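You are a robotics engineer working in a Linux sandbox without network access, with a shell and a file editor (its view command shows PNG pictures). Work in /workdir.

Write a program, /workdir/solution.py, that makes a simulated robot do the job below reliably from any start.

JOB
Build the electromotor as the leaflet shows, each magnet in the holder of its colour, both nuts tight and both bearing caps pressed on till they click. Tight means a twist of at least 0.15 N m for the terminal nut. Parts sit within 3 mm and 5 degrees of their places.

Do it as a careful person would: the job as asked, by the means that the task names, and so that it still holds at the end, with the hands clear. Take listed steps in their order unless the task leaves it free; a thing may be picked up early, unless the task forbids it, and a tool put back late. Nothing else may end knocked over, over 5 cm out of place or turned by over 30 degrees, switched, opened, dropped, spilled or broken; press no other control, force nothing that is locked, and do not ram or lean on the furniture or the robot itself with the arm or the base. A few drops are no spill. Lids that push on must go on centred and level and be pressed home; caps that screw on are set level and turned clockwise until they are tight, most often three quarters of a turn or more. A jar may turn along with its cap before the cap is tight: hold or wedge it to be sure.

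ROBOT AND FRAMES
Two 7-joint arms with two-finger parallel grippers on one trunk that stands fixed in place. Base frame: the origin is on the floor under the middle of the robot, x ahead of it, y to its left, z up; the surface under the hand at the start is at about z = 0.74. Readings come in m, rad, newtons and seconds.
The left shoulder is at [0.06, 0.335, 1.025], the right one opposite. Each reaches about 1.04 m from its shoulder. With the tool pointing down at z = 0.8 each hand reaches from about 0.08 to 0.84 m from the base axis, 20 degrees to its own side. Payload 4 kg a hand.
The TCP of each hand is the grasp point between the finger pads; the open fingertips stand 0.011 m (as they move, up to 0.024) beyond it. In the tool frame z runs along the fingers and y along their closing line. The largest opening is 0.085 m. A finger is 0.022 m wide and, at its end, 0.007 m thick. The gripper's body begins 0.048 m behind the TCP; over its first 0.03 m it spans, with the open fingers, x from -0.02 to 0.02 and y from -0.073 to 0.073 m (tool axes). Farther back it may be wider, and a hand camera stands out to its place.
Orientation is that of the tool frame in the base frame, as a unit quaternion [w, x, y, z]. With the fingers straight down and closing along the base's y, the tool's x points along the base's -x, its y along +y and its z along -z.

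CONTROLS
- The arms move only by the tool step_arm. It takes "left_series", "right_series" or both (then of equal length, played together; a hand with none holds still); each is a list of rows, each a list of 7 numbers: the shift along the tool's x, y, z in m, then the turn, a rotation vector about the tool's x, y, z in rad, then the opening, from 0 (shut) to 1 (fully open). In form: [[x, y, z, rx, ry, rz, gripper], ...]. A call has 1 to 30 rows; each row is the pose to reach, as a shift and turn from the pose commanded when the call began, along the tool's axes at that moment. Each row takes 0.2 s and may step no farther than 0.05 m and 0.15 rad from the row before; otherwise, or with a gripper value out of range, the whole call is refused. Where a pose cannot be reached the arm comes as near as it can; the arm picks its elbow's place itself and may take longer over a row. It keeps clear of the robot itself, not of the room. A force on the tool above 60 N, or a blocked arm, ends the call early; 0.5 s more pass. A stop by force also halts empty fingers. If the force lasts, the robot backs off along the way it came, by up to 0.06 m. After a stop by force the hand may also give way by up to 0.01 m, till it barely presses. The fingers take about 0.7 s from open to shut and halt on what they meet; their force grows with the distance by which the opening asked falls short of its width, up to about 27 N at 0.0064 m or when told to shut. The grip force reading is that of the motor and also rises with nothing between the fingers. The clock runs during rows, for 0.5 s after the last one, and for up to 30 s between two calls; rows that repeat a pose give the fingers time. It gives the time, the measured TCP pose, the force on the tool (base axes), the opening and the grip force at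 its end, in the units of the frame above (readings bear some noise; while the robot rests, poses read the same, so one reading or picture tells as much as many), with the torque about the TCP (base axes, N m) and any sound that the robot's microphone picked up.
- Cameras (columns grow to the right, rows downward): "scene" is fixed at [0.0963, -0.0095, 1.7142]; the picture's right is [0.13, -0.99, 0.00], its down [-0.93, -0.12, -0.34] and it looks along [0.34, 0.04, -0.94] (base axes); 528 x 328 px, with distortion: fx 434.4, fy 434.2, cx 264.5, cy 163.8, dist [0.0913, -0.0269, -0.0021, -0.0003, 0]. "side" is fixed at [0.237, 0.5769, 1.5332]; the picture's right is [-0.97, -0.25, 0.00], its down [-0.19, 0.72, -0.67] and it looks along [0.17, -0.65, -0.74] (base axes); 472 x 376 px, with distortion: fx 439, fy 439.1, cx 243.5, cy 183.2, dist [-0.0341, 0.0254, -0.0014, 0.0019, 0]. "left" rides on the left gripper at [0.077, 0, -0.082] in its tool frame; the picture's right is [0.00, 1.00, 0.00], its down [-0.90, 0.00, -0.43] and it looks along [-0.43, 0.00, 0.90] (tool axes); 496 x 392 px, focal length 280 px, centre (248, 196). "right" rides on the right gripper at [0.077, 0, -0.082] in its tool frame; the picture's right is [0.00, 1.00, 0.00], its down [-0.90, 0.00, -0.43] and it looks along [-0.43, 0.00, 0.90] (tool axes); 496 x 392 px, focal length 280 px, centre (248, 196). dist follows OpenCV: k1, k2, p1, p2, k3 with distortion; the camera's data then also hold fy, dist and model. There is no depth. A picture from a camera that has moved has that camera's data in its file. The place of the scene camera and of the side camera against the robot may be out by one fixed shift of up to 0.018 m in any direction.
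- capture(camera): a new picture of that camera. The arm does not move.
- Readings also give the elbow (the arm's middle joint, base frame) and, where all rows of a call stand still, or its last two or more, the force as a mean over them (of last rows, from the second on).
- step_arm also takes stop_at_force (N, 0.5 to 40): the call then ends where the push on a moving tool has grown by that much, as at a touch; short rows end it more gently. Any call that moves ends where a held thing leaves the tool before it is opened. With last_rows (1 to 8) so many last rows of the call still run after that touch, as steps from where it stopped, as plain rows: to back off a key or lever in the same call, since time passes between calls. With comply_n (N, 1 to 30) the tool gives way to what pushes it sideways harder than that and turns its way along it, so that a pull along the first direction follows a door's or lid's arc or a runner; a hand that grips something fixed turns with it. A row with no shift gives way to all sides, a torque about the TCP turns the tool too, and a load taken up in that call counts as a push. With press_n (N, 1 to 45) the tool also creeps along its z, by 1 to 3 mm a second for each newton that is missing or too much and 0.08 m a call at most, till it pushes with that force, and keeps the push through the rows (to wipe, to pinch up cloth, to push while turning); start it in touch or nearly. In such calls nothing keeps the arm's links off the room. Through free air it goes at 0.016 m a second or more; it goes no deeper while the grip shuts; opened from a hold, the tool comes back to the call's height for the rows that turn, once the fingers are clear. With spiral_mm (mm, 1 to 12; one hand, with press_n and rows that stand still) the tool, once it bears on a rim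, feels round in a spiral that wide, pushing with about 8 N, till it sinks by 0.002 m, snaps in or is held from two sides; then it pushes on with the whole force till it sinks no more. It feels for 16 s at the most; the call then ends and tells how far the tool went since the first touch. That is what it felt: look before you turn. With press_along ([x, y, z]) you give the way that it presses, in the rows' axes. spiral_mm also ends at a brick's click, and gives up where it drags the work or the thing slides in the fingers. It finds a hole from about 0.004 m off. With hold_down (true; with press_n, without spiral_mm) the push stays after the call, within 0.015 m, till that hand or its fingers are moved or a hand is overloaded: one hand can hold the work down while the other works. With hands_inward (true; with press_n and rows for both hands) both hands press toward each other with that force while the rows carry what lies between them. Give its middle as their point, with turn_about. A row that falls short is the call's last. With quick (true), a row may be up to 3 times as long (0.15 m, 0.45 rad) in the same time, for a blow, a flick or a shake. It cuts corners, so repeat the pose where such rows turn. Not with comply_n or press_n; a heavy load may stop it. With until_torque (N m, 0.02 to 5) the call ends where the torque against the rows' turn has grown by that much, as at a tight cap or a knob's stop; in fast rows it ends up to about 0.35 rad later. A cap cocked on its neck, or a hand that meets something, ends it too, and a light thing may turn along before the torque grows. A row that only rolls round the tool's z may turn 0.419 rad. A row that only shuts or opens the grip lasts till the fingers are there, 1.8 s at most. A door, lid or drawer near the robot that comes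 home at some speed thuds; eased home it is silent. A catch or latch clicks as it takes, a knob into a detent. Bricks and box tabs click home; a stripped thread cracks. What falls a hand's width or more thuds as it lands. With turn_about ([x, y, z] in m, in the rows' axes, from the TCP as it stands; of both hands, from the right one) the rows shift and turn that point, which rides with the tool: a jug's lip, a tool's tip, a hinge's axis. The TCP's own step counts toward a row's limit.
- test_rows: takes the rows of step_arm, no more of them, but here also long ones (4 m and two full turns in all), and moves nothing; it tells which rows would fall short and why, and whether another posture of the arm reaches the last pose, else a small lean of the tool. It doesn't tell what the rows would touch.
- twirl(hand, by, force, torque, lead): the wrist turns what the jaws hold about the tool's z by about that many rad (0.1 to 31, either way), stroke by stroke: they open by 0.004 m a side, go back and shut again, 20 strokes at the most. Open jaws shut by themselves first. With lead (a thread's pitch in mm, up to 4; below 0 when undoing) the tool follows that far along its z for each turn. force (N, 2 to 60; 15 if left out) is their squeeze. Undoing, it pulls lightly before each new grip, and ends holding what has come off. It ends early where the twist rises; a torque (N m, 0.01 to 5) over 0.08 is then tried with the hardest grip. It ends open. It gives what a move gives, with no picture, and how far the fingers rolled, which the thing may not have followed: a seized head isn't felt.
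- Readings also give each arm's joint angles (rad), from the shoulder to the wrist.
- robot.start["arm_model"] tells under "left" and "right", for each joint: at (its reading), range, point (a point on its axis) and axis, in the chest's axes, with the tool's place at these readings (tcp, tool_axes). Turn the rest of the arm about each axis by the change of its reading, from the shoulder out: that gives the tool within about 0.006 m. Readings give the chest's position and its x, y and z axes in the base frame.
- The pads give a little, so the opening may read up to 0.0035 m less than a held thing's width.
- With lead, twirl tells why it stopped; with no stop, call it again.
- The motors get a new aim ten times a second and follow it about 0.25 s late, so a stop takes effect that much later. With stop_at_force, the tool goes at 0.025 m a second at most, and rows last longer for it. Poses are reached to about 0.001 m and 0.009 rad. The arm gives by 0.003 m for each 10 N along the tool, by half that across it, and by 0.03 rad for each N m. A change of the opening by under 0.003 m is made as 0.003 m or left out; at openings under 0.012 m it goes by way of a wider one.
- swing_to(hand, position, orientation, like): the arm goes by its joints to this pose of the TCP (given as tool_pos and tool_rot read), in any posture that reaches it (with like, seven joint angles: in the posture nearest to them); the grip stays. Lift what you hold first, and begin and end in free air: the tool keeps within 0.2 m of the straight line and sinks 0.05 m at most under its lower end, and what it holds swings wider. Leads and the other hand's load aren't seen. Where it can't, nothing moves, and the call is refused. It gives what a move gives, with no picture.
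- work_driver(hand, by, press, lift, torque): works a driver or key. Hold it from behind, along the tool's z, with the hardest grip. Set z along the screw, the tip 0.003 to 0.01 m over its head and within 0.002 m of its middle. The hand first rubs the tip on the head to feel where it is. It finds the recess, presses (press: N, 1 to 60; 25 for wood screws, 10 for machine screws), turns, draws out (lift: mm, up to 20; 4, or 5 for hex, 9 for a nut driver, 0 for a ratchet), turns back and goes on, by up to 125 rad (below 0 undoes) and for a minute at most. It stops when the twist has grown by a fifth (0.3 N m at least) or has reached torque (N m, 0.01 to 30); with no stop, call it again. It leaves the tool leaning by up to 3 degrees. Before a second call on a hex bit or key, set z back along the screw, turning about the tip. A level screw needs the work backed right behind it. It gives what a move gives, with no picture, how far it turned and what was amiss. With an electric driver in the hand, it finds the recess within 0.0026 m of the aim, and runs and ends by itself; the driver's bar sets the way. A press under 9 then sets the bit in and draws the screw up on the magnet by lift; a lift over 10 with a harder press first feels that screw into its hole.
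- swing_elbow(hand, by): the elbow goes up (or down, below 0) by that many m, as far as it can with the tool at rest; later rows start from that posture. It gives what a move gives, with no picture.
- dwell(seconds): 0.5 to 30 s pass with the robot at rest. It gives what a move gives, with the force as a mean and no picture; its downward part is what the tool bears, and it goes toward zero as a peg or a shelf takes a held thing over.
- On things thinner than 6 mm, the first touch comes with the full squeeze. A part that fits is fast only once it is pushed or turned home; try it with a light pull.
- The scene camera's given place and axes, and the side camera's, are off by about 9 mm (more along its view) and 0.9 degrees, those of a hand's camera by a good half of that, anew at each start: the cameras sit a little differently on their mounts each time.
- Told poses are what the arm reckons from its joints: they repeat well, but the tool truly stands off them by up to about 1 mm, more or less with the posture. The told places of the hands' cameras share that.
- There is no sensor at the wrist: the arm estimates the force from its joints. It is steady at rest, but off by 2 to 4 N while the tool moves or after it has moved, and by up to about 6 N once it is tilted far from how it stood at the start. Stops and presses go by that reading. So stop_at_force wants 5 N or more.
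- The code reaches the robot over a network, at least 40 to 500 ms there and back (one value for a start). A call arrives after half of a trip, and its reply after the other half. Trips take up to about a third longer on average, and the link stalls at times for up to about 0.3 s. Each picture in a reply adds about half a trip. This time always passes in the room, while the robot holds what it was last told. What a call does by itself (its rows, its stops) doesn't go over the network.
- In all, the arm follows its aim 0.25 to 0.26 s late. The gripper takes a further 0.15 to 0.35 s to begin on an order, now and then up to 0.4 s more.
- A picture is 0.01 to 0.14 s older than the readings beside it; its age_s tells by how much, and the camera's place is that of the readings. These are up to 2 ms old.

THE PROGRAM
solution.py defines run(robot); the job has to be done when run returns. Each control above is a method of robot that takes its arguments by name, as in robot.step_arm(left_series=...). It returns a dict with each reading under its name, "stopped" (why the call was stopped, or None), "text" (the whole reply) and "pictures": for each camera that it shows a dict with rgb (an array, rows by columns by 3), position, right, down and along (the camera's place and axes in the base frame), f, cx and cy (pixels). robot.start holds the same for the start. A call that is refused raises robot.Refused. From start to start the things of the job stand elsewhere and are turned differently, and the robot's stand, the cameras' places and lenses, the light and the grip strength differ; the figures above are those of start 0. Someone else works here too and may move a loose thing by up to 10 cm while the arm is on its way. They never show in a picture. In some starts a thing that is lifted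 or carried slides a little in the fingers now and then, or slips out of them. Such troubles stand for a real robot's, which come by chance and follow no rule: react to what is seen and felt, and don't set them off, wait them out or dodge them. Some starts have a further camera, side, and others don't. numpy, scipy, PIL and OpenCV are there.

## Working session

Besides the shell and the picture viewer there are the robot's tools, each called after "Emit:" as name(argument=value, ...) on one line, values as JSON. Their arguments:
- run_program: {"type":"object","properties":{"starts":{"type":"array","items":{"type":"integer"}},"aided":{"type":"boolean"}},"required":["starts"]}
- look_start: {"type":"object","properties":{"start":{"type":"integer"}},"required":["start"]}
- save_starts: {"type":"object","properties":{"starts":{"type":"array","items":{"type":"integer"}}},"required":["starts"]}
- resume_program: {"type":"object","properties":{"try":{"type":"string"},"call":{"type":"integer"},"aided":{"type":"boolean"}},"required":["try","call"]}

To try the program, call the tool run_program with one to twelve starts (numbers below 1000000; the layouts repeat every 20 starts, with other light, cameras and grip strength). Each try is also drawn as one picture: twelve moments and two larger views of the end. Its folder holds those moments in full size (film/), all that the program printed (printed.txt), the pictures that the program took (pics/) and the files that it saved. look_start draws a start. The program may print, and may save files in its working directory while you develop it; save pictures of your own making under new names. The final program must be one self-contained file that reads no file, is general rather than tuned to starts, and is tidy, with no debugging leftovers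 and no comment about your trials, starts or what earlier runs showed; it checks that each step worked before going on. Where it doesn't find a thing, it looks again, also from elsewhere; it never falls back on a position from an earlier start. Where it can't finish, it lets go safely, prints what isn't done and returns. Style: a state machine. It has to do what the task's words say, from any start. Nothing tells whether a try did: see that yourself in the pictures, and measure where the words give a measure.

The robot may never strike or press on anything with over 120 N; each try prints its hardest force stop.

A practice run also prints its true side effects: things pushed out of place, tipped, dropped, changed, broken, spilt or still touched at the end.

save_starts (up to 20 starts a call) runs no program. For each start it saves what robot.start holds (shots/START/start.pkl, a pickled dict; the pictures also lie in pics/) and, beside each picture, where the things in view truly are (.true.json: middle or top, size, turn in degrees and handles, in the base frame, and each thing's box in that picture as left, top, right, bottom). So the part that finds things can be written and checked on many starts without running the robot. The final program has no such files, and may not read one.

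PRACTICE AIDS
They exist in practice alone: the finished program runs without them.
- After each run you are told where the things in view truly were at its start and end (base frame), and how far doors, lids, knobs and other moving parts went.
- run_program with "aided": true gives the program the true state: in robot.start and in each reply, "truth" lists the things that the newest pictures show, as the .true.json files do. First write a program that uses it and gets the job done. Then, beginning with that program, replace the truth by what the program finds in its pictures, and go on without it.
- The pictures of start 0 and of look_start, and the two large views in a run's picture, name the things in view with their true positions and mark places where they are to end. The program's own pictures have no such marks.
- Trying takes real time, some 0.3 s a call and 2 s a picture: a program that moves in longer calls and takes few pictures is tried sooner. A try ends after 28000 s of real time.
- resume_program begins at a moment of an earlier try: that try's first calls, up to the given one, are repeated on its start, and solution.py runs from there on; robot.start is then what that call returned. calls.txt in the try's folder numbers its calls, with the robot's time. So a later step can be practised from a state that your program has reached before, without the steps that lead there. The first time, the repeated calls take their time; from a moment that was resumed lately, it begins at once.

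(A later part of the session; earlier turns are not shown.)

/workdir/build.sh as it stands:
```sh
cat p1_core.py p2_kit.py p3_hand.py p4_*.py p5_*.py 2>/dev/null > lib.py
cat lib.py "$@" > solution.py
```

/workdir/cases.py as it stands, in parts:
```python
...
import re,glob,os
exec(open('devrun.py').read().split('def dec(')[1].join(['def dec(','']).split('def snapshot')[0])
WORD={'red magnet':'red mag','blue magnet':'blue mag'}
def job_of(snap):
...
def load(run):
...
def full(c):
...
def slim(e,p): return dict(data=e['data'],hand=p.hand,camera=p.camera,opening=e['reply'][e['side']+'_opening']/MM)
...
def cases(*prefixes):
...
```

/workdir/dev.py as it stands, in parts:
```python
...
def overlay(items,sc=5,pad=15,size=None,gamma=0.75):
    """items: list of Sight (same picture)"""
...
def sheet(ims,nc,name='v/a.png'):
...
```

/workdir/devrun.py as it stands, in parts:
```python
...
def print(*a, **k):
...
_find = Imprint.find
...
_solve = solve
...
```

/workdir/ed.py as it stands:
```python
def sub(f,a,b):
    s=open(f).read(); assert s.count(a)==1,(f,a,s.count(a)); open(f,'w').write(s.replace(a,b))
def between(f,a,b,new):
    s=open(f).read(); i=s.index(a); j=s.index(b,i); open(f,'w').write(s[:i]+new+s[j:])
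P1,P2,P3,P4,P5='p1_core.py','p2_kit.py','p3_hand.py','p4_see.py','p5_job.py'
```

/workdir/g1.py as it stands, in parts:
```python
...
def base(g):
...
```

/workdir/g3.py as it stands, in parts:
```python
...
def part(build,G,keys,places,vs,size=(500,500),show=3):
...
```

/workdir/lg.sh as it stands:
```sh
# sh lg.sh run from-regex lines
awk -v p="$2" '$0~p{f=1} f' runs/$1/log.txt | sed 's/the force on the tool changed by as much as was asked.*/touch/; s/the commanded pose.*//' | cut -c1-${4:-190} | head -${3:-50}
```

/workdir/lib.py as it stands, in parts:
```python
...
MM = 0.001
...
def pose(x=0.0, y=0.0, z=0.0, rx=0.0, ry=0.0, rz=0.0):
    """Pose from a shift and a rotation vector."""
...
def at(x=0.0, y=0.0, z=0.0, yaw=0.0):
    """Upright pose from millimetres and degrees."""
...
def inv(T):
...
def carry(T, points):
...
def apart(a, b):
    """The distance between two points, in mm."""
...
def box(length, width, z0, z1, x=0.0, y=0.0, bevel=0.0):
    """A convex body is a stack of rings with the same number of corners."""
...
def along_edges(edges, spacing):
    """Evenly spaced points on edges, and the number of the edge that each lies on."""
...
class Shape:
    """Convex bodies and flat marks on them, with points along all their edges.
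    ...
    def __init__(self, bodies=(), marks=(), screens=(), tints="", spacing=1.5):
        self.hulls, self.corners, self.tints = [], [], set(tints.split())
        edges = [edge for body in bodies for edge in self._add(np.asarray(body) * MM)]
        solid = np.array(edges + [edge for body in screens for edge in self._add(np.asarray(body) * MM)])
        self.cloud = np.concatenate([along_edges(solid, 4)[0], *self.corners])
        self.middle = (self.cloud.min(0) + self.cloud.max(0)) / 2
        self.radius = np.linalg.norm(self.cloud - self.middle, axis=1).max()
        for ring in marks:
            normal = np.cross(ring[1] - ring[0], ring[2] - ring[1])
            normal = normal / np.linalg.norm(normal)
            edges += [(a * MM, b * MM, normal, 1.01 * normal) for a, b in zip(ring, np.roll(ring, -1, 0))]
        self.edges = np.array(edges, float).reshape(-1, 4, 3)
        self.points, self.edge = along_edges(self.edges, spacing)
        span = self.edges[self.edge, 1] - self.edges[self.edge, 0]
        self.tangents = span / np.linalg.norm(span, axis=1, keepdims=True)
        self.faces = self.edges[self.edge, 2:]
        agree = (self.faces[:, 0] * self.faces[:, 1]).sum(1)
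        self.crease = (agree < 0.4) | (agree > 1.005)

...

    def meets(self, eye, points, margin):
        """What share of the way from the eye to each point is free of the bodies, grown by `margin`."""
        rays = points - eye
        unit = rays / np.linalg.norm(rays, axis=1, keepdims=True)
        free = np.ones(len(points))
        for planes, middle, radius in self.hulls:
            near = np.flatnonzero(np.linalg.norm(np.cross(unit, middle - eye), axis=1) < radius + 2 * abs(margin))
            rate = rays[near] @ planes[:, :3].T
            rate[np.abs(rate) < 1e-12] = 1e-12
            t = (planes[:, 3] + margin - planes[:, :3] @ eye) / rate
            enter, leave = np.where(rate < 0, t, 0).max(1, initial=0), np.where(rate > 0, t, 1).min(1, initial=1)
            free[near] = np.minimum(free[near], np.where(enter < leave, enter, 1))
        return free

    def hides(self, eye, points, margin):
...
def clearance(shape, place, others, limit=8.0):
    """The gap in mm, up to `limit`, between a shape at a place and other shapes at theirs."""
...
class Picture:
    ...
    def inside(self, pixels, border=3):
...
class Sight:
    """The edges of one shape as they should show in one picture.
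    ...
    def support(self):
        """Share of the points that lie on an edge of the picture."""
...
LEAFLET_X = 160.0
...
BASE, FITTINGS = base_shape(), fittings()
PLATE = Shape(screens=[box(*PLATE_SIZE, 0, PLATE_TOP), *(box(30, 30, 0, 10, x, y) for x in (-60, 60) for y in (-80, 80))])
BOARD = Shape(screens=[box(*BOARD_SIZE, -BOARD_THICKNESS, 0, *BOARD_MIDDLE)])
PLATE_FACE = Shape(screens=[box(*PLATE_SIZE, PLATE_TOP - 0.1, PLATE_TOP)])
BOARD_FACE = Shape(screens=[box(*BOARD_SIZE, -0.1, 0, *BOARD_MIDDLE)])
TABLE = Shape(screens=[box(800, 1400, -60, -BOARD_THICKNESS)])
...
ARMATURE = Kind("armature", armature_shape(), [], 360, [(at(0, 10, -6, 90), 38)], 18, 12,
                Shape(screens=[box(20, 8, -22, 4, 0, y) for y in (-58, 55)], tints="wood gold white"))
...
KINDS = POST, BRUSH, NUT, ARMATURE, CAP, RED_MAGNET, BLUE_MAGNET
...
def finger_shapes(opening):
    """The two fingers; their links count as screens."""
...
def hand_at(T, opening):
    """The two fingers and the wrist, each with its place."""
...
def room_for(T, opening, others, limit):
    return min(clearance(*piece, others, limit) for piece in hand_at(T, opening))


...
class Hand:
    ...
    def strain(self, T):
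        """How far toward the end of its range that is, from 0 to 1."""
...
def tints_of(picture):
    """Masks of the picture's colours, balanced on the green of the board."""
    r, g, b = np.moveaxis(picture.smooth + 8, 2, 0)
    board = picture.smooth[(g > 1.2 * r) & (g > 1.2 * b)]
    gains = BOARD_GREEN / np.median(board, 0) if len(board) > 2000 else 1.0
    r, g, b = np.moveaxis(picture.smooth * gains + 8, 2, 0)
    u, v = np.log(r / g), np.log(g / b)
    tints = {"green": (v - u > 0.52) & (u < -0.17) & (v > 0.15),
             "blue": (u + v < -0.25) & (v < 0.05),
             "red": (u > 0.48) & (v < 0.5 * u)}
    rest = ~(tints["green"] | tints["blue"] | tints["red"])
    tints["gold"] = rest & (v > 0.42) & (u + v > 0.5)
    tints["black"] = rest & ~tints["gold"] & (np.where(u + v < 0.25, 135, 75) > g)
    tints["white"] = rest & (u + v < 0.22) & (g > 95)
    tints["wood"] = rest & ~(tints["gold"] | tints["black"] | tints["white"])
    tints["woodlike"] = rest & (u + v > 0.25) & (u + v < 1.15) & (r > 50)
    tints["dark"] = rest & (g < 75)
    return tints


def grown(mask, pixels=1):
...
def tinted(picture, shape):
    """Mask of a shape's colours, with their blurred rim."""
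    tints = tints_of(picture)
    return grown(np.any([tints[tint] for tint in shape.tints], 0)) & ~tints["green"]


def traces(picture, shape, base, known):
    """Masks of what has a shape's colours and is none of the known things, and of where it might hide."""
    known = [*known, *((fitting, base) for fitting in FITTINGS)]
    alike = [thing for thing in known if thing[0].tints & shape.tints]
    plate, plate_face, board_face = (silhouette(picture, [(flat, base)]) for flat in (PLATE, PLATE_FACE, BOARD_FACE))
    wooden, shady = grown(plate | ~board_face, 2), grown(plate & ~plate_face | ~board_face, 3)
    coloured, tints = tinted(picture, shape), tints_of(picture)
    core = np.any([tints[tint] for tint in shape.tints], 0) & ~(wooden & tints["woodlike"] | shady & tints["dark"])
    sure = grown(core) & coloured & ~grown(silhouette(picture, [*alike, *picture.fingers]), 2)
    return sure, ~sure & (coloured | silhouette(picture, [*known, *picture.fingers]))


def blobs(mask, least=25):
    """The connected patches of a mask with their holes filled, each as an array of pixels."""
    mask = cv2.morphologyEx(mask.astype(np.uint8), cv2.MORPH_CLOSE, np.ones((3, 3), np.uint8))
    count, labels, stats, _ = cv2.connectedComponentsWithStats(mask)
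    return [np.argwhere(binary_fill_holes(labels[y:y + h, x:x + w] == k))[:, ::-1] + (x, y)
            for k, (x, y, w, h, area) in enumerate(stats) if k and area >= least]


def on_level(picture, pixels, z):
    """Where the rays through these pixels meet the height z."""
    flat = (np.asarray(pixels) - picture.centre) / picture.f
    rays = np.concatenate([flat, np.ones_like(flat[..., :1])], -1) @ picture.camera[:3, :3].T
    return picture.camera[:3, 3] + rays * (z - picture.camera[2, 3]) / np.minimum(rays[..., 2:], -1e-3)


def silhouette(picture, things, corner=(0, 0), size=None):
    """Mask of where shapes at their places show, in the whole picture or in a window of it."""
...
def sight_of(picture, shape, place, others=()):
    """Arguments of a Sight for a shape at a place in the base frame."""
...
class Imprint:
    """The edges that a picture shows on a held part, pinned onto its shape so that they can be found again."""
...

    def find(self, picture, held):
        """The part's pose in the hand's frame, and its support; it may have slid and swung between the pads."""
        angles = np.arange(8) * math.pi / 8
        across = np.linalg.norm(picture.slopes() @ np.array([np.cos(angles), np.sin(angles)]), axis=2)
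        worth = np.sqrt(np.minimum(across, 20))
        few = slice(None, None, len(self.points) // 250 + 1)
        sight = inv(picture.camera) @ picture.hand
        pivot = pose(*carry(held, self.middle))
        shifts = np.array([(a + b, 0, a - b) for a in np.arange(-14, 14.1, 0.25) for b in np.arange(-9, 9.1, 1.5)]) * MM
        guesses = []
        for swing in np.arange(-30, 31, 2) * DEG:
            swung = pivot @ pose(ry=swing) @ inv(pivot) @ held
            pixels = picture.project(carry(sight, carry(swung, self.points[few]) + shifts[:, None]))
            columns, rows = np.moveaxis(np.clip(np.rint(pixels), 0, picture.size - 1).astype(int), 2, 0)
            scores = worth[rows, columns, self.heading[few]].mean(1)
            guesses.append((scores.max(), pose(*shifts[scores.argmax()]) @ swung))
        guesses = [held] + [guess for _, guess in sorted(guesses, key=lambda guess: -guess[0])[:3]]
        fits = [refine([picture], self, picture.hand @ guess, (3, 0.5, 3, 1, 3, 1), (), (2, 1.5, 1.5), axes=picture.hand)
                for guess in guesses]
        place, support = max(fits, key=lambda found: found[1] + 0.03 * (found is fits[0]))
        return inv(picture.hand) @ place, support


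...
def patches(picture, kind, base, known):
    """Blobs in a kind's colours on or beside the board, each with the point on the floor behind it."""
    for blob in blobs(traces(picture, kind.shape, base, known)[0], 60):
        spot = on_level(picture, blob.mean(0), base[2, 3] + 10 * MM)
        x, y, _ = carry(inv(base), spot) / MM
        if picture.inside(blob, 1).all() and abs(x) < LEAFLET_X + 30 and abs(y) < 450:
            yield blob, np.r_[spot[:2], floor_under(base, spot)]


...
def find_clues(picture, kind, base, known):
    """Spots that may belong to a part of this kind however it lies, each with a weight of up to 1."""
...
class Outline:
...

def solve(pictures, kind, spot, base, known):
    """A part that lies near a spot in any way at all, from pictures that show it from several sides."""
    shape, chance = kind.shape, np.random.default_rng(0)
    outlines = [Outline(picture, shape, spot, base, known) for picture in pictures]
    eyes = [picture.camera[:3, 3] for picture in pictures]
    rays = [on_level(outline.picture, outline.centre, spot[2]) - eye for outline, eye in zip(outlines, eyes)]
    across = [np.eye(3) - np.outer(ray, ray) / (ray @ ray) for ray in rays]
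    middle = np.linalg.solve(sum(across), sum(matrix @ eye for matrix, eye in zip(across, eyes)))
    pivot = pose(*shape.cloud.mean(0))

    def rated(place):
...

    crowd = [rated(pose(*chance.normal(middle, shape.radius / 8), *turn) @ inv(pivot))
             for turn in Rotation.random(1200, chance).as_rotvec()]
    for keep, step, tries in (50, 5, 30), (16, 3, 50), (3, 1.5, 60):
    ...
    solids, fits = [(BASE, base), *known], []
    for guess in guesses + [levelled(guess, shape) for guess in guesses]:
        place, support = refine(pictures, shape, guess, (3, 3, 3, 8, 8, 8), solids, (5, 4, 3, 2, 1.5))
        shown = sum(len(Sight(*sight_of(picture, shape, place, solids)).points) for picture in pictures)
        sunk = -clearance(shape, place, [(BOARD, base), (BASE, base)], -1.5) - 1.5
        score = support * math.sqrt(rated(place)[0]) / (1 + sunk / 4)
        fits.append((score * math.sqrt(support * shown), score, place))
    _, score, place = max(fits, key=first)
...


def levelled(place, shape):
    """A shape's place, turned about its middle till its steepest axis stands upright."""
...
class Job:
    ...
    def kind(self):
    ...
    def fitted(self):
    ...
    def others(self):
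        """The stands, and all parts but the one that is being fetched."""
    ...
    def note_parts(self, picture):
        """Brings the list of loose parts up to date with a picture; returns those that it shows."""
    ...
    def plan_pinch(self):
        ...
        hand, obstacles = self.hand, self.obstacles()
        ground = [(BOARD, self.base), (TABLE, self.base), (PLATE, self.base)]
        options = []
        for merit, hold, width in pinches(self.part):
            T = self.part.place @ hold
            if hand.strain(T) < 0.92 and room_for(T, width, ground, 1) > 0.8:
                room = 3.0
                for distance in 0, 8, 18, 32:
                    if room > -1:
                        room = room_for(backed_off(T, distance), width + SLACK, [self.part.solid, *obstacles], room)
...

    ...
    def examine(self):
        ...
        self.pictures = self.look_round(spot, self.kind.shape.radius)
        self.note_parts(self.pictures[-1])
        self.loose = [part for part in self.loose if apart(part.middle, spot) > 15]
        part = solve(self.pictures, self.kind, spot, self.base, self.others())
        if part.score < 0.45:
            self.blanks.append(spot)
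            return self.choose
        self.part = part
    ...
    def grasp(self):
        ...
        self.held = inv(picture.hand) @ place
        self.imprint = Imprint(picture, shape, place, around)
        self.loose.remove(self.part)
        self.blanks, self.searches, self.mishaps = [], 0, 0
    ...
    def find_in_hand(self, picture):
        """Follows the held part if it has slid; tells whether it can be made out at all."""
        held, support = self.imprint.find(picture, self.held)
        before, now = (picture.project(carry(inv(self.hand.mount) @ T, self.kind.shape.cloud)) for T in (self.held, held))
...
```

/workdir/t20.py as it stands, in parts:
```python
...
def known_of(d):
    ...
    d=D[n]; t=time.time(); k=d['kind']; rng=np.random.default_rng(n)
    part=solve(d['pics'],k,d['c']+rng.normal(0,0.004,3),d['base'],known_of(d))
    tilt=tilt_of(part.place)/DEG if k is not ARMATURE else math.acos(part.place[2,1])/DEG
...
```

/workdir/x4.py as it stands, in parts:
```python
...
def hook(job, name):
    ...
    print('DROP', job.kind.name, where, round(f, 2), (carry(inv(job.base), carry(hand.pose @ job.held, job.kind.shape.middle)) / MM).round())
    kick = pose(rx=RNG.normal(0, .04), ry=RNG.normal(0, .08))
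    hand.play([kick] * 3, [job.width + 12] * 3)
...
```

View /workdir/v/a.png

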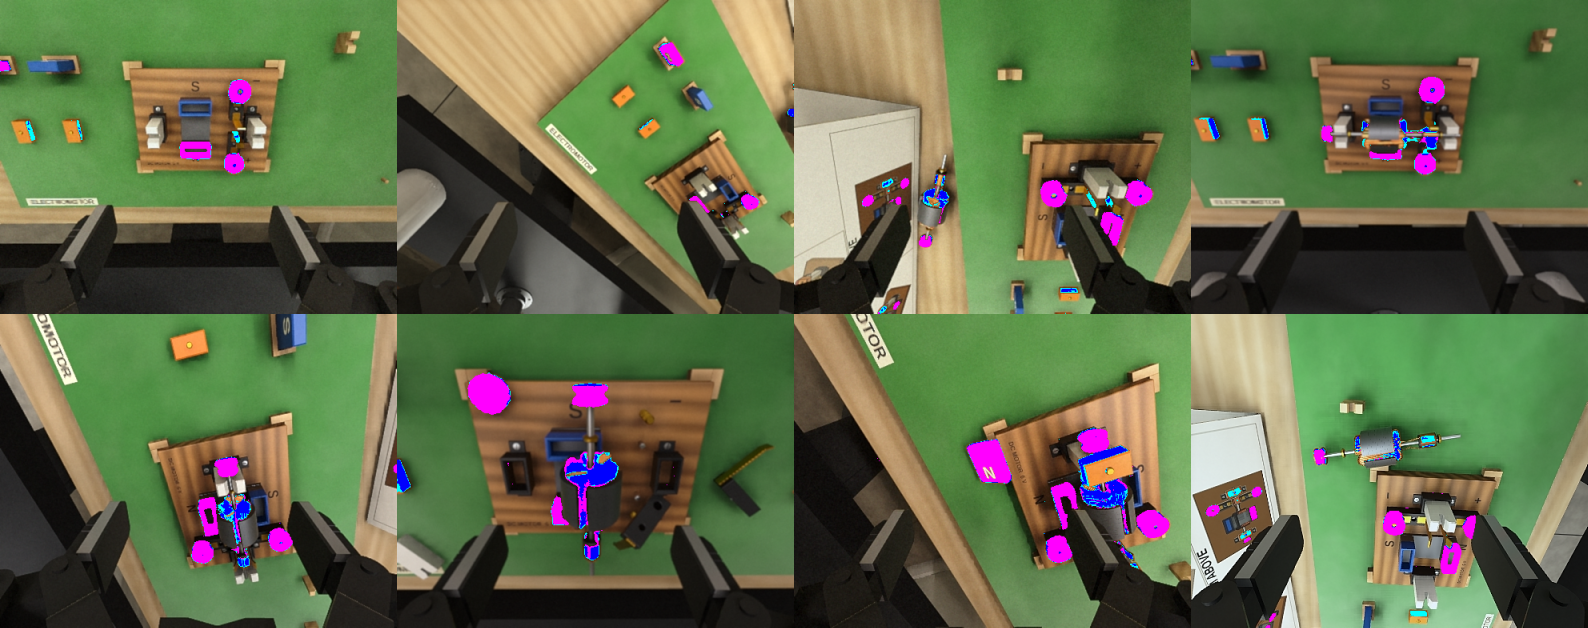

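```bash
cd /workdir && sh lg.sh 026_start10 "^examine call 402" 90 170 | grep -E "pinch|refine|^grasp|^recover" | head -12; sh lg.sh 026_start9 "^align call 32" 26 170; cat > t25.py <<'E'
# overlay of the job's part (or held part) in shots: run shot...
from cases import *
E,P=load('runs/'+sys.argv[1]); ims=[]
for n in map(int,sys.argv[2:]):
    p=full(slim(E[n],P[n])); j=job_of(E[n]['job']); k=j.kind
    place=j.part.place if j.held is None else p.hand@j.held
    ss=[Sight(*sight_of(p,k.shape,place,[(BASE,j.base),*j.others()]))]
    if j.held is not None: ss.append(Sight(*sight_of(p,BASE,j.base,[(k.shape,place),*j.fitted()])))
    print(n,len(ss[0].points),ss[0].whole,round(ss[0].support(),2)); ims.append(overlay(ss,pad=40,size=(480,380)))
sheet(ims,3)
E
python3 t25.py 026_start10 123 127 163
```

```text
     pinch width 45.3 tilt 40 cam 0.64 side 0.00 put up 1 tilt 50 6.9s
grasp call 411 t=811.7 brush holder right [  28.  -223.5  112.1   -0.1   -0.  -168.9] open 85.3 wrist -1
     refine grasp part moved [-0.03  0.25  0.04 -0.    0.11  0.  ] 0.65
     refine grasp part moved [0. 0. 0. 0. 0. 0.] 0.0
recover call 415 t=829.4 brush holder right [  26.4 -226.1   28.   -52.1  -13.1 -142.9] open 54.0 wrist 14
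     pinch width 45.3 tilt 40 cam 0.64 side 0.00 put up 1 tilt 50 7.4s
grasp call 426 t=848.6 brush holder right [  27.6 -223.6  111.9   -0.    -0.3 -169.3] open 85.3 wrist 1
     refine grasp part moved [ 0.    0.1  -0.08  0.   -0.08 -0.  ] 0.63
     refine grasp part moved [0. 0. 0. 0. 0. 0.] 0.0
recover call 430 t=866.0 brush holder right [  26.3 -225.2   28.   -52.1  -13.4 -143.3] open 54.0 wrist 13
     pinch width 45.3 tilt 40 cam 0.64 side -0.00 put up 1 tilt 50 6.8s
grasp call 441 t=885.3 brush holder right [  28.5 -224.9  112.4   -0.2   -0.2 -169.1] open 85.3 wrist 1
align call 324 t=719.3 red magnet left [  63.4  239.1   47.7    0.3   -0.4 -179.5] open 30.0 wrist -6
   [328 shot 82]
     in hand [-0.96 -0.18  0.1 ] [-0.49  2.49 -0.3 ] 0.86
slid [ 0.2  0.  -0.2 -0.5  2.5 -0.3]
     refine find_base_again base moved [ 0.25  0.11  0.23 -0.   -0.   -0.  ] 0.92
   [330 shot 83]
     in hand [-0.39 -0.16 -0.1 ] [-0.54  1.21 -0.43] 0.83
slid [ 0.2  0.  -0.3 -0.5  1.2 -0.4]
     refine find_base_again base moved [ 0.06 -0.14  0.04  0.    0.    0.01] 0.93
insert call 330 t=727.4 red magnet left [ -31.9    9.2   99.7   -3.6   -1.3 -179.9] open 30.0 wrist -36
   [331 step_arm t=729.9] stopped in row 6 (left hand): touch
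     press 10 {} [-2.15 -0.49  2.68  0.01  0.63  0.24] F [ 3.1 -0.3  2.9] open 30.0
   [333 shot 84]
     in hand [1.6  0.23 0.24] [ 0.57 -4.97  0.3 ] 0.89
slid [-0.8 -0.   0.8  0.6 -5.   0.3]
     refine find_base_again base moved [-0.22  0.15 -0.3   0.    0.    0.03] 0.95
trouble: the red magnet does not go into its seat
recover call 333 t=732.1 red magnet left [ -30.1   10.8   80.6   -4.5   -1.9 -179. ] open 30.0 wrist -35
align call 334 t=733.9 red magnet left [ -30.4   10.6   80.2   -4.7   -2.  -179. ] open 30.0 wrist -35
   [338 shot 85]
     in hand [-0.04  0.13  0.  ] [0.4  0.11 0.34] 0.89
     refine find_base_again base moved [-0.4  -0.36 -0.    0.    0.    0.11] 0.9
insert call 338 t=738.3 red magnet left [ -32.7   10.4   98.7    2.5   -1.1 -179.9] open 30.0 wrist -38
   [339 step_arm t=741.0] stopped in row 7 (left hand): touch
     press 10 {} [ 0.13  0.22 10.14  0.15  0.01  0.12] F [-3.8  0.1  9.3] open 30.0
   [341 shot 86]
123 0 256 0.0
127 0 256 0.0
163 178 178 0.7
```

View /workdir/v/a.png

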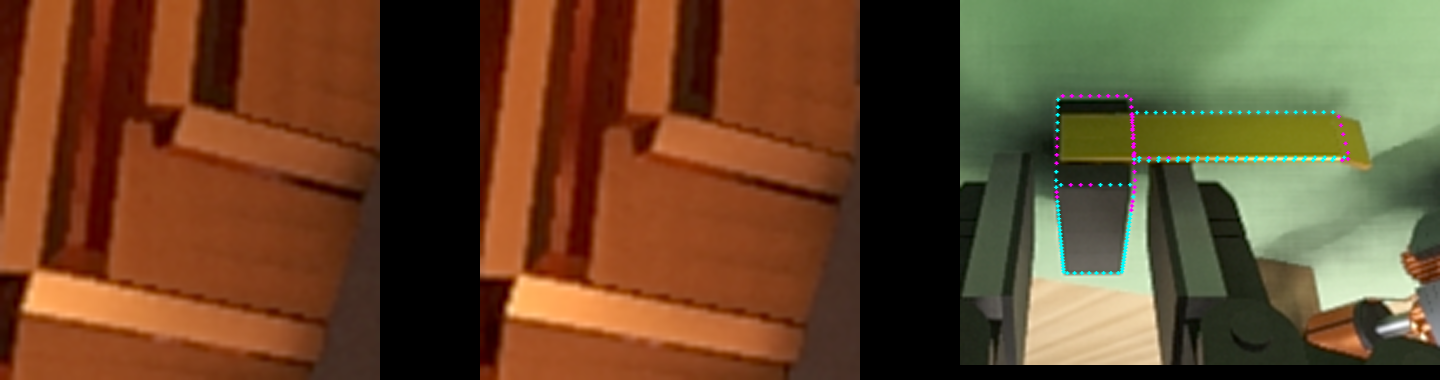

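```bash
cd /workdir && python3 sv2.py 026_start9:81:170,130,330,290 026_start9:82:170,130,330,290 026_start9:83:170,130,330,290 026_start9:84:170,130,330,290 026_start9:85:170,130,330,290 026_start9:86:170,130,330,290 3; sh lg.sh 026_start9 "^insert call 338" 22 170; grep -h "^slid" runs/02[456]*/log.txt | wc -l;  grep -h "in hand" runs/024*/log.txt | cut -c13- | tr -d '[]' | awk '{printf "%s ", $5} END{print ""}'
```

```text
insert call 338 t=738.3 red magnet left [ -32.7   10.4   98.7    2.5   -1.1 -179.9] open 30.0 wrist -38
   [339 step_arm t=741.0] stopped in row 7 (left hand): touch
     press 10 {} [ 0.13  0.22 10.14  0.15  0.01  0.12] F [-3.8  0.1  9.3] open 30.0
   [341 shot 86]
     in hand [-0.96 -0.05 -0.09] [-0.02  2.96  0.07] 0.83
slid [ 0.4 -0.  -0.4 -0.   3.   0.1]
     refine find_base_again base moved [-0.04  0.03 -0.02 -0.   -0.   -0.09] 0.92
   [342 step_arm t=748.4] the left tool went since the first touch: [-0.0013, -0.0003, -0.0098] | stopped in row 8 (left hand): it sank and bears again, or is held from t
     press 14 {'spiral_mm': 2} [-1.6   0.04  0.54 -0.47  4.34  0.33] F [-0.4 -0.2  0.9] open 30.0
release call 342 t=748.4 red magnet left [ -34.2    9.7   77.4    4.5   -0.4 -179.3] open 30.0 wrist -40
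   [345 shot 87]
     truth [([-26, 9, 50], 0)]
     refine find_base_again base moved [0.29 0.06 0.01 0.   0.   0.04] 0.96
placed red magnet [ 1.13 -0.25  0.63 -0.71 -3.25  0.13] 0.88
choose call 345 t=751.0 blue magnet left [ -33.6   10.2  122.4    4.4   -0.5 -179.3] open 37.2 wrist -40
approach call 345 t=751.0 blue magnet left [ -33.6   10.2  122.4    4.4   -0.5 -179.3] open 37.2 wrist -40
   [347 shot 88]
     seen magnet t0 [70, 165, 20] 1 s0.70
grasp call 347 t=753.5 blue magnet left [  75.8  164.1  111.9   -0.1    0.  -177.9] open 45.9 wrist -17
   [350 shot 89]
     refine grasp part moved [ 0.28 -0.13 -0.21  0.    0.   -0.28] 0.84
     refine grasp part moved [ 0.82 -0.04  0.44  0.02 -0.53 -0.03] 0.86
22
0.08 0.33 -0.08 -0. -0.11 -0.16 -0.02 -0.03 -0.4 0.01 -0.14 0.07 0.07 0.04 -0.07 -0.06 -0.4 -0.01 -0.63 0.44 -0.17 0.21 -0.04 0.05 0.02 -0.07 0.38 -0.89 -0.01 -0.01 0.33 0.11 0.82 0.13 0.1 0.03 -0. -0.07 0.09 0.35 0.03 -0.09 0.33 0.22 0.07 
```

View /workdir/v/a.png

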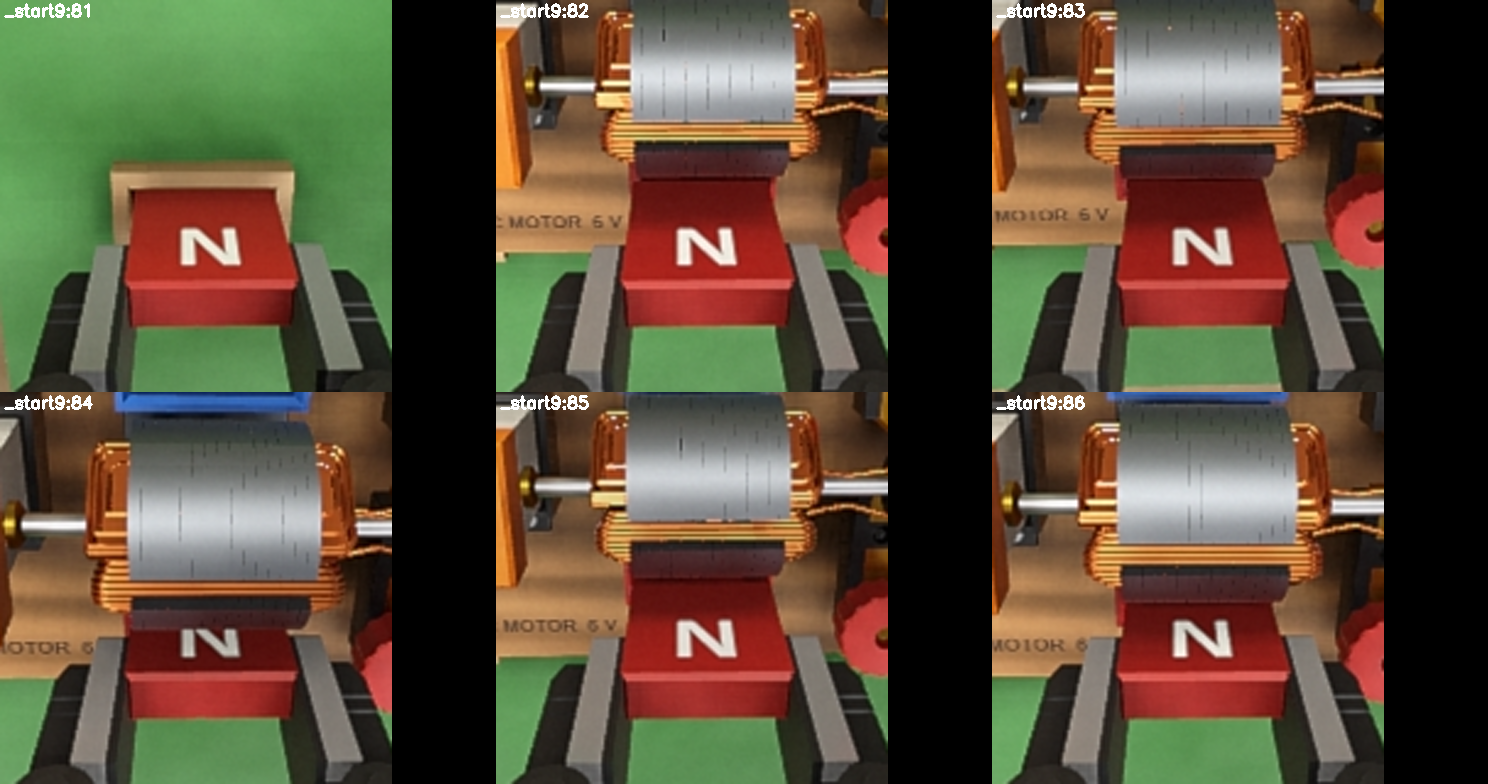

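```bash
cd /workdir && python3 - <<'E'
from ed import *
# 1 buried edges
between(P1,'''        self.points, self.edge = along_edges(self.edges, spacing)''','''        agree = (self.faces''','''        points, edge = along_edges(self.edges, spacing)
        real = ~(self._runs_on(points, *self.edges[edge, 2:].swapaxes(0, 1))
                 | self._runs_on(points, *self.edges[edge, :1:-1].swapaxes(0, 1)))
        self.points, self.edge = points[real], edge[real]
        span = self.edges[self.edge, 1] - self.edges[self.edge, 0]
        self.tangents = span / np.linalg.norm(span, axis=1, keepdims=True)
        self.faces = self.edges[self.edge, 2:]
''')
sub(P1,'''    def meets(self, eye, points, margin):''','''    def _runs_on(self, points, buried, face):
        """Whether a face goes on flush beyond its edge, as the face of another body."""
        under, over = (self.contains(points + (0.3 * buried + side * face) * MM) for side in (-0.1, 0.1))
        return under & ~over

    def contains(self, points):
        return np.any([(points @ planes[:, :3].T < planes[:, 3]).all(1) for planes, _, _ in self.hulls], 0)

    def meets(self, eye, points, margin):''')
# 2 traces
sub(P4,'''    tints["dark"] = rest & (g < 75)
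''','''    tints["dark"] = rest & (g < 75)
    tints["copper"] = rest & (u > 0.62)
''')
between(P4,'def traces(','def blobs(','''def traces(picture, shape, base, known):
    """Masks of what has a shape's colours and is none of the known things, and of where it might hide."""
    known, tints = [*known, *((fitting, base) for fitting in FITTINGS)], tints_of(picture)

    def like(*names):
        alike = [thing for thing in known if thing[0].tints & set(names)]
        return grown(silhouette(picture, [*alike, *picture.fingers]), 2)

    plate, plate_face, board_face = (silhouette(picture, [(flat, base)]) for flat in (PLATE, PLATE_FACE, BOARD_FACE))
    wooden, covered = grown(plate | ~board_face, 2), silhouette(picture, known)
    shady = grown(plate & ~plate_face | ~board_face, 3) | grown(covered, 8) & ~wooden
    coloured = tinted(picture, shape)
    core = np.any([tints[tint] for tint in shape.tints], 0) & ~(wooden & tints["woodlike"] | shady & tints["dark"])
    sure = grown(core) & coloured & ~like(*shape.tints)
    if shape is ARMATURE.shape:  # Of its many colours only these two tell it from the base and the table.
        sure = sure & ~wooden | tints["red"] & ~like("red") | tints["copper"] & ~like("gold")
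    return sure, ~sure & (coloured | covered | silhouette(picture, picture.fingers))


''')
sub(P4,'''    for blob in blobs(traces(picture, kind.shape, base, known)[0], 60):
        spot = on_level(picture, blob.mean(0), base[2, 3] + 10 * MM)
        x, y, _ = carry(inv(base), spot) / MM
        if picture.inside(blob, 1).all() and abs(x) < LEAFLET_X + 30 and abs(y) < 450:
            yield''','''    tints = tints_of(picture)
    ground = tints["green"] | tints["woodlike"] & ~tints["dark"] | silhouette(picture, [(BOARD, base)])
    for blob in blobs(traces(picture, kind.shape, base, known)[0], 60):
        spot = on_level(picture, blob.mean(0), base[2, 3] + 10 * MM)
        x, y, _ = carry(inv(base), spot) / MM
        area = mask_of(picture, blob)
        around = grown(area, 5) & ~grown(area, 2)
        if picture.inside(blob, 1).all() and abs(x) < LEAFLET_X + 30 and abs(y) < 450 and ground[around].mean() > 0.5:
            yield''')
sub(P4,'''def on_level(''','''def mask_of(picture, pixels):
    mask = np.zeros(picture.size[::-1], bool)
    mask[pixels[:, 1], pixels[:, 0]] = True
    return mask


def on_level(''')
# 3 solve
sub(P4,'def solve(pictures, kind, spot, base, known):','def solve(pictures, kind, spot, base, known, seat):')
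sub(P4,'''    """A part that lies near a spot in any way at all, from pictures that show it from several sides."""''','''    """A part that lies near a spot in any way at all, or in its seat, from pictures taken from several sides."""''')
sub(P4,'''    for guess in guesses + [levelled(guess, shape) for guess in guesses]:''','''    for guess in [seat, *guesses, *(levelled(guess, shape) for guess in guesses)]:''')
sub(P4,"[(BOARD, base), (BASE, base)], -1.5)","[(BOARD, base), (PLATE, base)], -1.5)")
# 4 examine
between(P5,'        self.note_parts(self.pictures[-1])\n        self.loose = [part for part in self.loose if apart(part.middle, spot) > 15]','        if part.score < 0.45:','''        self.note_parts(self.pictures[-1])
        mates = [part.middle for part in self.loose if part.kind is self.kind and apart(part.middle, spot) < 40]
        middle = min(mates, key=lambda mate: apart(mate, spot), default=spot)
        self.loose = [part for part in self.loose if min(apart(part.middle, spot), apart(part.middle, middle)) > 15]
        part = solve(self.pictures, self.kind, middle, self.base, self.others(), self.base @ self.todo[0][1])
''')
# 6 pinch: visible, wrist margin
sub(P3,'''    return min(clearance(*piece, others, limit) for piece in hand_at(T, opening))''','''    """The gap in mm, up to `limit`, between the hand and other things; the wrist is given a wider berth."""
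    return min(clearance(*piece, others, limit + berth) - berth for piece, berth in zip(hand_at(T, opening), (0, 0, 4)))''')
sub(P5,'''            if hand.strain(T) < 0.92 and room_for(T, width, ground, 1) > 0.8:
''','''            if hand.strain(T) < 0.92 and room_for(T, width, ground, 1) > 0.8 and in_sight(T):
''')
sub(P5,'''        ground = [(BOARD, self.base), (TABLE, self.base), (PLATE, self.base)]
        options = []
''','''        ground = [(BOARD, self.base), (TABLE, self.base), (PLATE, self.base)]

        def in_sight(T):
            eye, middle = (T @ hand.mount)[:3, 3], self.part.middle[None]
            return not any(shape.hides(carry(inv(U), eye), carry(inv(U), middle), 0) for shape, U in self.others())

        options = []
''')
# 7 imprint
sub(P4,'    def find(self, picture, held):','    def find(self, picture, held, others):')
sub(P4,"(3, 0.5, 3, 1, 3, 1), (), (2, 1.5, 1.5), axes=picture.hand)","(3, 0.5, 3, 1, 3, 1), others, (2, 1.5, 1.5), axes=picture.hand)")
sub(P5,"self.imprint.find(picture, self.held)","self.imprint.find(picture, self.held, [(BASE, self.base), *self.fitted()])")
sub(P5,"        self.imprint = Imprint(picture, shape, place, around)\n","""        stand = [(self.kind.stand, place)] if self.kind.stand and self.part.upright else []
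        self.imprint = Imprint(picture, shape, place, around + stand)
""")
sub('devrun.py','''def find(self, picture, held):
    out = _find(self, picture, held)''','''def find(self, picture, held, others):
    out = _find(self, picture, held, others)''')
sub('devrun.py','''def solve(pictures, kind, spot, base, known):
    p = _solve(pictures, kind, spot, base, known)''','''def solve(pictures, kind, spot, base, known, seat):
    p = _solve(pictures, kind, spot, base, known, seat)''')
sub('x4.py',"kick = pose(rx=RNG.normal(0, .04), ry=RNG.normal(0, .08))","kick = pose(rx=RNG.uniform(-.06, .06), ry=RNG.uniform(-.12, .12))")
sub('t20.py',"d['base'],known_of(d))","d['base'],known_of(d),d['base']@at(0,900))")
E
sh build.sh; python3 - <<'E'
from lib import *
for k in KINDS: print(k.name,len(k.shape.points),len(along_edges(k.shape.edges,1.5)[0]))
print(len(BASE.points),len(along_edges(BASE.edges,2)[0]), len(finger_shapes(85.0)[0].points),len(along_edges(finger_shapes(85.0)[0].edges,1.5)[0]))
E
(python3 t23.py > /tmp/a.txt 2>&1 &  python3 t20.py 2>&1 | awk '/BAD/ || substr($0,index($0," s0")+2,4)+0<0.6 {print}' > /tmp/b.txt; wait); cat /tmp/a.txt /tmp/b.txt
```

```text
bearing post 432 520
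brush holder 392 394
terminal nut 448 448
armature 1428 1428
bearing cap 400 400
red magnet 512 512
blue magnet 512 512
1408 1408 184 184
119 h holder s0.44 err 1.1 tilt 0/0 4.1s 
1 bad of 77
37 armature s0.46 err 2.3 tilt 86/94 6.4s 
```

```bash
cd /workdir && python3 - <<'E'
from ed import *
sub(P2,"*(box(30, 30, 0, 10, x, y) for x in (-60, 60) for y in (-80, 80))","*(box(22, 22, 0, 10, x, y) for x in (-60, 60) for y in (-80, 80))")
sub(P4,'''        score = support * math.sqrt(rated(place)[0]) / (1 + sunk / 4)
        fits.append((score * math.sqrt(support * shown), score, place))''','''        score = support * math.sqrt(rated(place)[0])
        fits.append((score * math.sqrt(support * shown) / (1 + sunk / 4), score, place))''')
between(P5,'        self.loose = [part for part in self.loose if min(apart(part.middle, spot), apart','        part = solve(','''        self.loose = [part for part in self.loose if part.kind is not self.kind and part.score > 0.55
                      or min(apart(part.middle, spot), apart(part.middle, middle)) > 15]
''')
E
sh build.sh; cat > t26.py <<'E'
# clues in search pictures
from cases import *
C=cases(*os.environ.get('RUNS','025 026').split()); done=set()
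for n,c in enumerate(C):
    if not c['search'] or not c['t']: continue
    j=job_of(c['snap']); j.loose=[p for p in j.loose if p is not j.part]; j.part=None
    ts=np.array(c['t']['centre']); out=[]
    j.loose=[p for p in j.loose if apart(p.middle,ts)>15]
    for s in c['search'][:4]:
        p=full(s); cl=list(find_clues(p,j.kind,j.base,j.others()))
        out.append(' '.join(('*' if apart(q[:2],ts[:2])<45 else '%d,%d:'%tuple(carry(inv(j.base),q)[:2]/MM))+'%.1f'%w for w,q in cl))
    if any(':' in o for o in out) or not any('*' in o for o in out): print(n,j.kind.name[-6:],(carry(inv(j.base),ts)/MM).round().astype(int).tolist(),'|'.join(out))
E
python3 t26.py; python3 - <<'E'
from cases import *
C=cases('026'); c=C[119-33]; j=job_of(c['snap']); ims=[]
S=Shape([*(box(22, 22, 0, 10, x, y) for x in (-60, 60) for y in (-80, 80))])
for s in c['pics']:
    p=full(s); ims.append(overlay([Sight(*sight_of(p,S,j.base,[(BASE,j.base)]))],size=(480,380)))
sheet(ims,3)
E
```

```text
0 g post [-22, 133, 6] 24,-14:0.3 *1.0
3 g post [-80, 170, 24] 24,-16:0.6 *1.0 -200,290:0.8
4 holder [-31, -38, 41] 21,-39:1.0 21,32:0.3 -24,-262:1.0 -86,-261:1.0|-23,-264:1.0 -88,-263:0.9 -193,-9:1.0
5 holder [-31, -38, 41] -24,-264:1.0 -88,-264:1.0 -193,-255:0.5|-24,-264:1.0 -88,-264:1.0 -195,-10:0.7
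6 holder [23, -41, 52] -24,-264:1.0 -88,-264:1.0 -194,-250:1.0|-23,-264:1.0 -89,-263:0.9 -193,-11:1.0|*1.0 22,33:0.3 -24,-263:1.0 -88,-263:1.0
7 holder [42, -224, 25] *1.0 -24,-264:1.0 -89,-263:0.8
11 g post [-72, 123, 12] 23,-11:0.2 *1.0
25 holder [-27, -122, 26] *1.0 -24,-264:1.0 -89,-264:1.0
28 holder [-1, -119, 26] 28,35:0.3 *1.0 -15,82:0.6 -24,-264:1.0 -88,-263:1.0
29 g post [-43, 152, 24] 25,-15:0.5 *1.0
30 holder [-26, -150, 26] *1.0 -24,-265:1.0 -89,-264:1.0
33 g post [-79, 169, 24] 24,-16:0.6 *1.0 -201,290:0.9
34 holder [23, -39, 52] *1.0 21,32:0.3 -23,-263:1.0 -80,-265:0.7 -99,-262:0.5
42 ng cap [-10, 135, 7] 70,265:0.4 *1.0 -39,16:0.5
45 magnet [-2, 260, 5] *1.0 -6,62:0.3|*1.0|*1.0|*1.0
46 g post [-80, 235, 24] 102,-213:1.0 89,-175:0.4 23,32:0.3 -6,-22:1.0
48 g post [-8, -19, 24] *1.0||22,33:0.3 *1.0 -44,-207:0.3
59 holder [15, -24, 39] *1.0 22,32:0.2 -23,-263:1.0 -82,-256:0.7
72 holder [13, -213, 8] *1.0 -24,-264:1.0 -82,-262:0.5
74 g post [-79, 235, 25] 24,-16:0.6 *1.0|*1.0
78 holder [-25, -151, 26] *1.0 -24,-265:1.0 -88,-264:1.0
80 g post [-44, 44, 23] 23,-11:0.2 *1.0
84 holder [-18, -183, 26] *1.0 -24,-264:1.0 -88,-264:1.0 -201,-200:1.0
86 mature [91, -207, 28] *1.0 97,-135:1.0 -125,-265:0.4|*1.0 98,-131:1.0 -126,-227:1.0
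87 mature [180, 7, -6] |-126,-232:1.0|-126,-256:0.5|*0.7 -131,-246:0.6
88 mature [180, 7, -6] |-126,-224:0.9|-19,-260:0.3 -127,-262:0.6
89 mature [180, 7, -6] 
90 mature [180, 7, -6] -20,-260:0.4 -128,-235:0.7|-126,-230:0.9
91 mature [180, 7, -6] 73,-85:0.4|-127,-236:1.0 -127,-37:0.8|-126,-259:0.5|*0.7 -131,-252:0.5
92 mature [180, 7, -6] 62,194:0.3 62,94:0.2||61,94:0.3
93 holder [-1, -119, 26] *1.0 -16,83:0.8 -24,-264:1.0 -88,-264:1.0
94 mature [0, 3, 55] *0.5 *0.2 -14,85:1.0 *0.3 -83,-259:0.5||*1.0 -18,101:1.0 -20,-260:0.4 *0.8 *0.4 -83,-261:0.4 -126,-268:0.5
95 mature [0, 3, 55] 65,91:0.3 *0.8 *0.3 -5,68:0.9 -5,-51:0.9 *0.4|-9,52:1.0|*0.4 *0.3 -9,72:0.7 *0.2
96 mature [0, 3, 55] *0.3 *0.5 -12,89:1.0 *0.3 -20,-258:0.4 -84,-259:0.4 -128,-251:0.6|-9,52:1.0|*0.3 -9,72:0.8|2,73:0.9
97 mature [0, 3, 55] 64,92:0.2 *0.7 *0.3 -6,70:0.8 -7,-49:0.9 *0.3|-9,52:1.0|*0.4 *0.3 -9,72:0.8
98 mature [0, 3, 55] *1.0 -3,-53:1.0 -4,62:1.0 *0.5|-9,51:1.0|*0.5 *0.3 -8,72:0.8 -13,-51:0.3 *0.2|3,73:0.9
99 mature [0, 3, 55] 73,-79:0.3 *0.3 *0.3 -8,75:0.8|-126,-267:0.4|*0.2 -18,101:1.0 -20,-260:0.4 -23,43:0.3 -83,-260:0.4 -126,-259:0.6
100 g post [-92, 49, 7] 24,-12:0.3 *1.0
102 g post [-36, 136, 25] 69,91:0.3 25,-16:0.5 *1.0
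103 g post [-73, 117, 13] 67,90:0.3 24,-12:0.3 *1.0
105 ng cap [1, 56, 69] *0.8 -70,-51:0.3
109 g post [-19, 143, 7] 23,-13:0.3 *1.0
112 holder [-28, -153, 25] *1.0 -24,-264:1.0 -88,-264:1.0
113 holder [31, -38, 41] *1.0 -23,-264:1.0 -77,-260:0.6 -183,50:1.0
114 holder [-31, -38, 41] 21,32:0.2 -23,-264:1.0 -83,-260:1.0|-24,-265:1.0 -88,-265:1.0
115 holder [-31, -38, 41] -24,-265:1.0 -89,-265:1.0|-24,-265:1.0 -89,-264:0.8
116 holder [31, -38, 41] 95,-231:0.2 -24,-265:1.0 -88,-265:1.0|-24,-265:1.0 -88,-265:1.0|*1.0 22,33:0.3 -24,-264:1.0 -86,-262:1.0|*1.0 -88,-264:0.8 -23,-263:0.7
117 holder [-31, -38, 41] |65,223:0.2|21,-12:0.3 -182,282:0.9|-66,18:0.2
118 holder [-31, -38, 41] -24,-264:1.0 -88,-264:1.0|-24,-265:1.0 -90,-263:0.7|22,33:0.3 -23,-265:1.0 -85,-261:1.0|-88,-263:0.9 -22,-264:0.7
119 holder [-28, -93, 25] 20,34:0.3 *1.0 -22,-264:1.0 -83,-254:0.4 -210,-113:1.0 -192,-162:1.0
```

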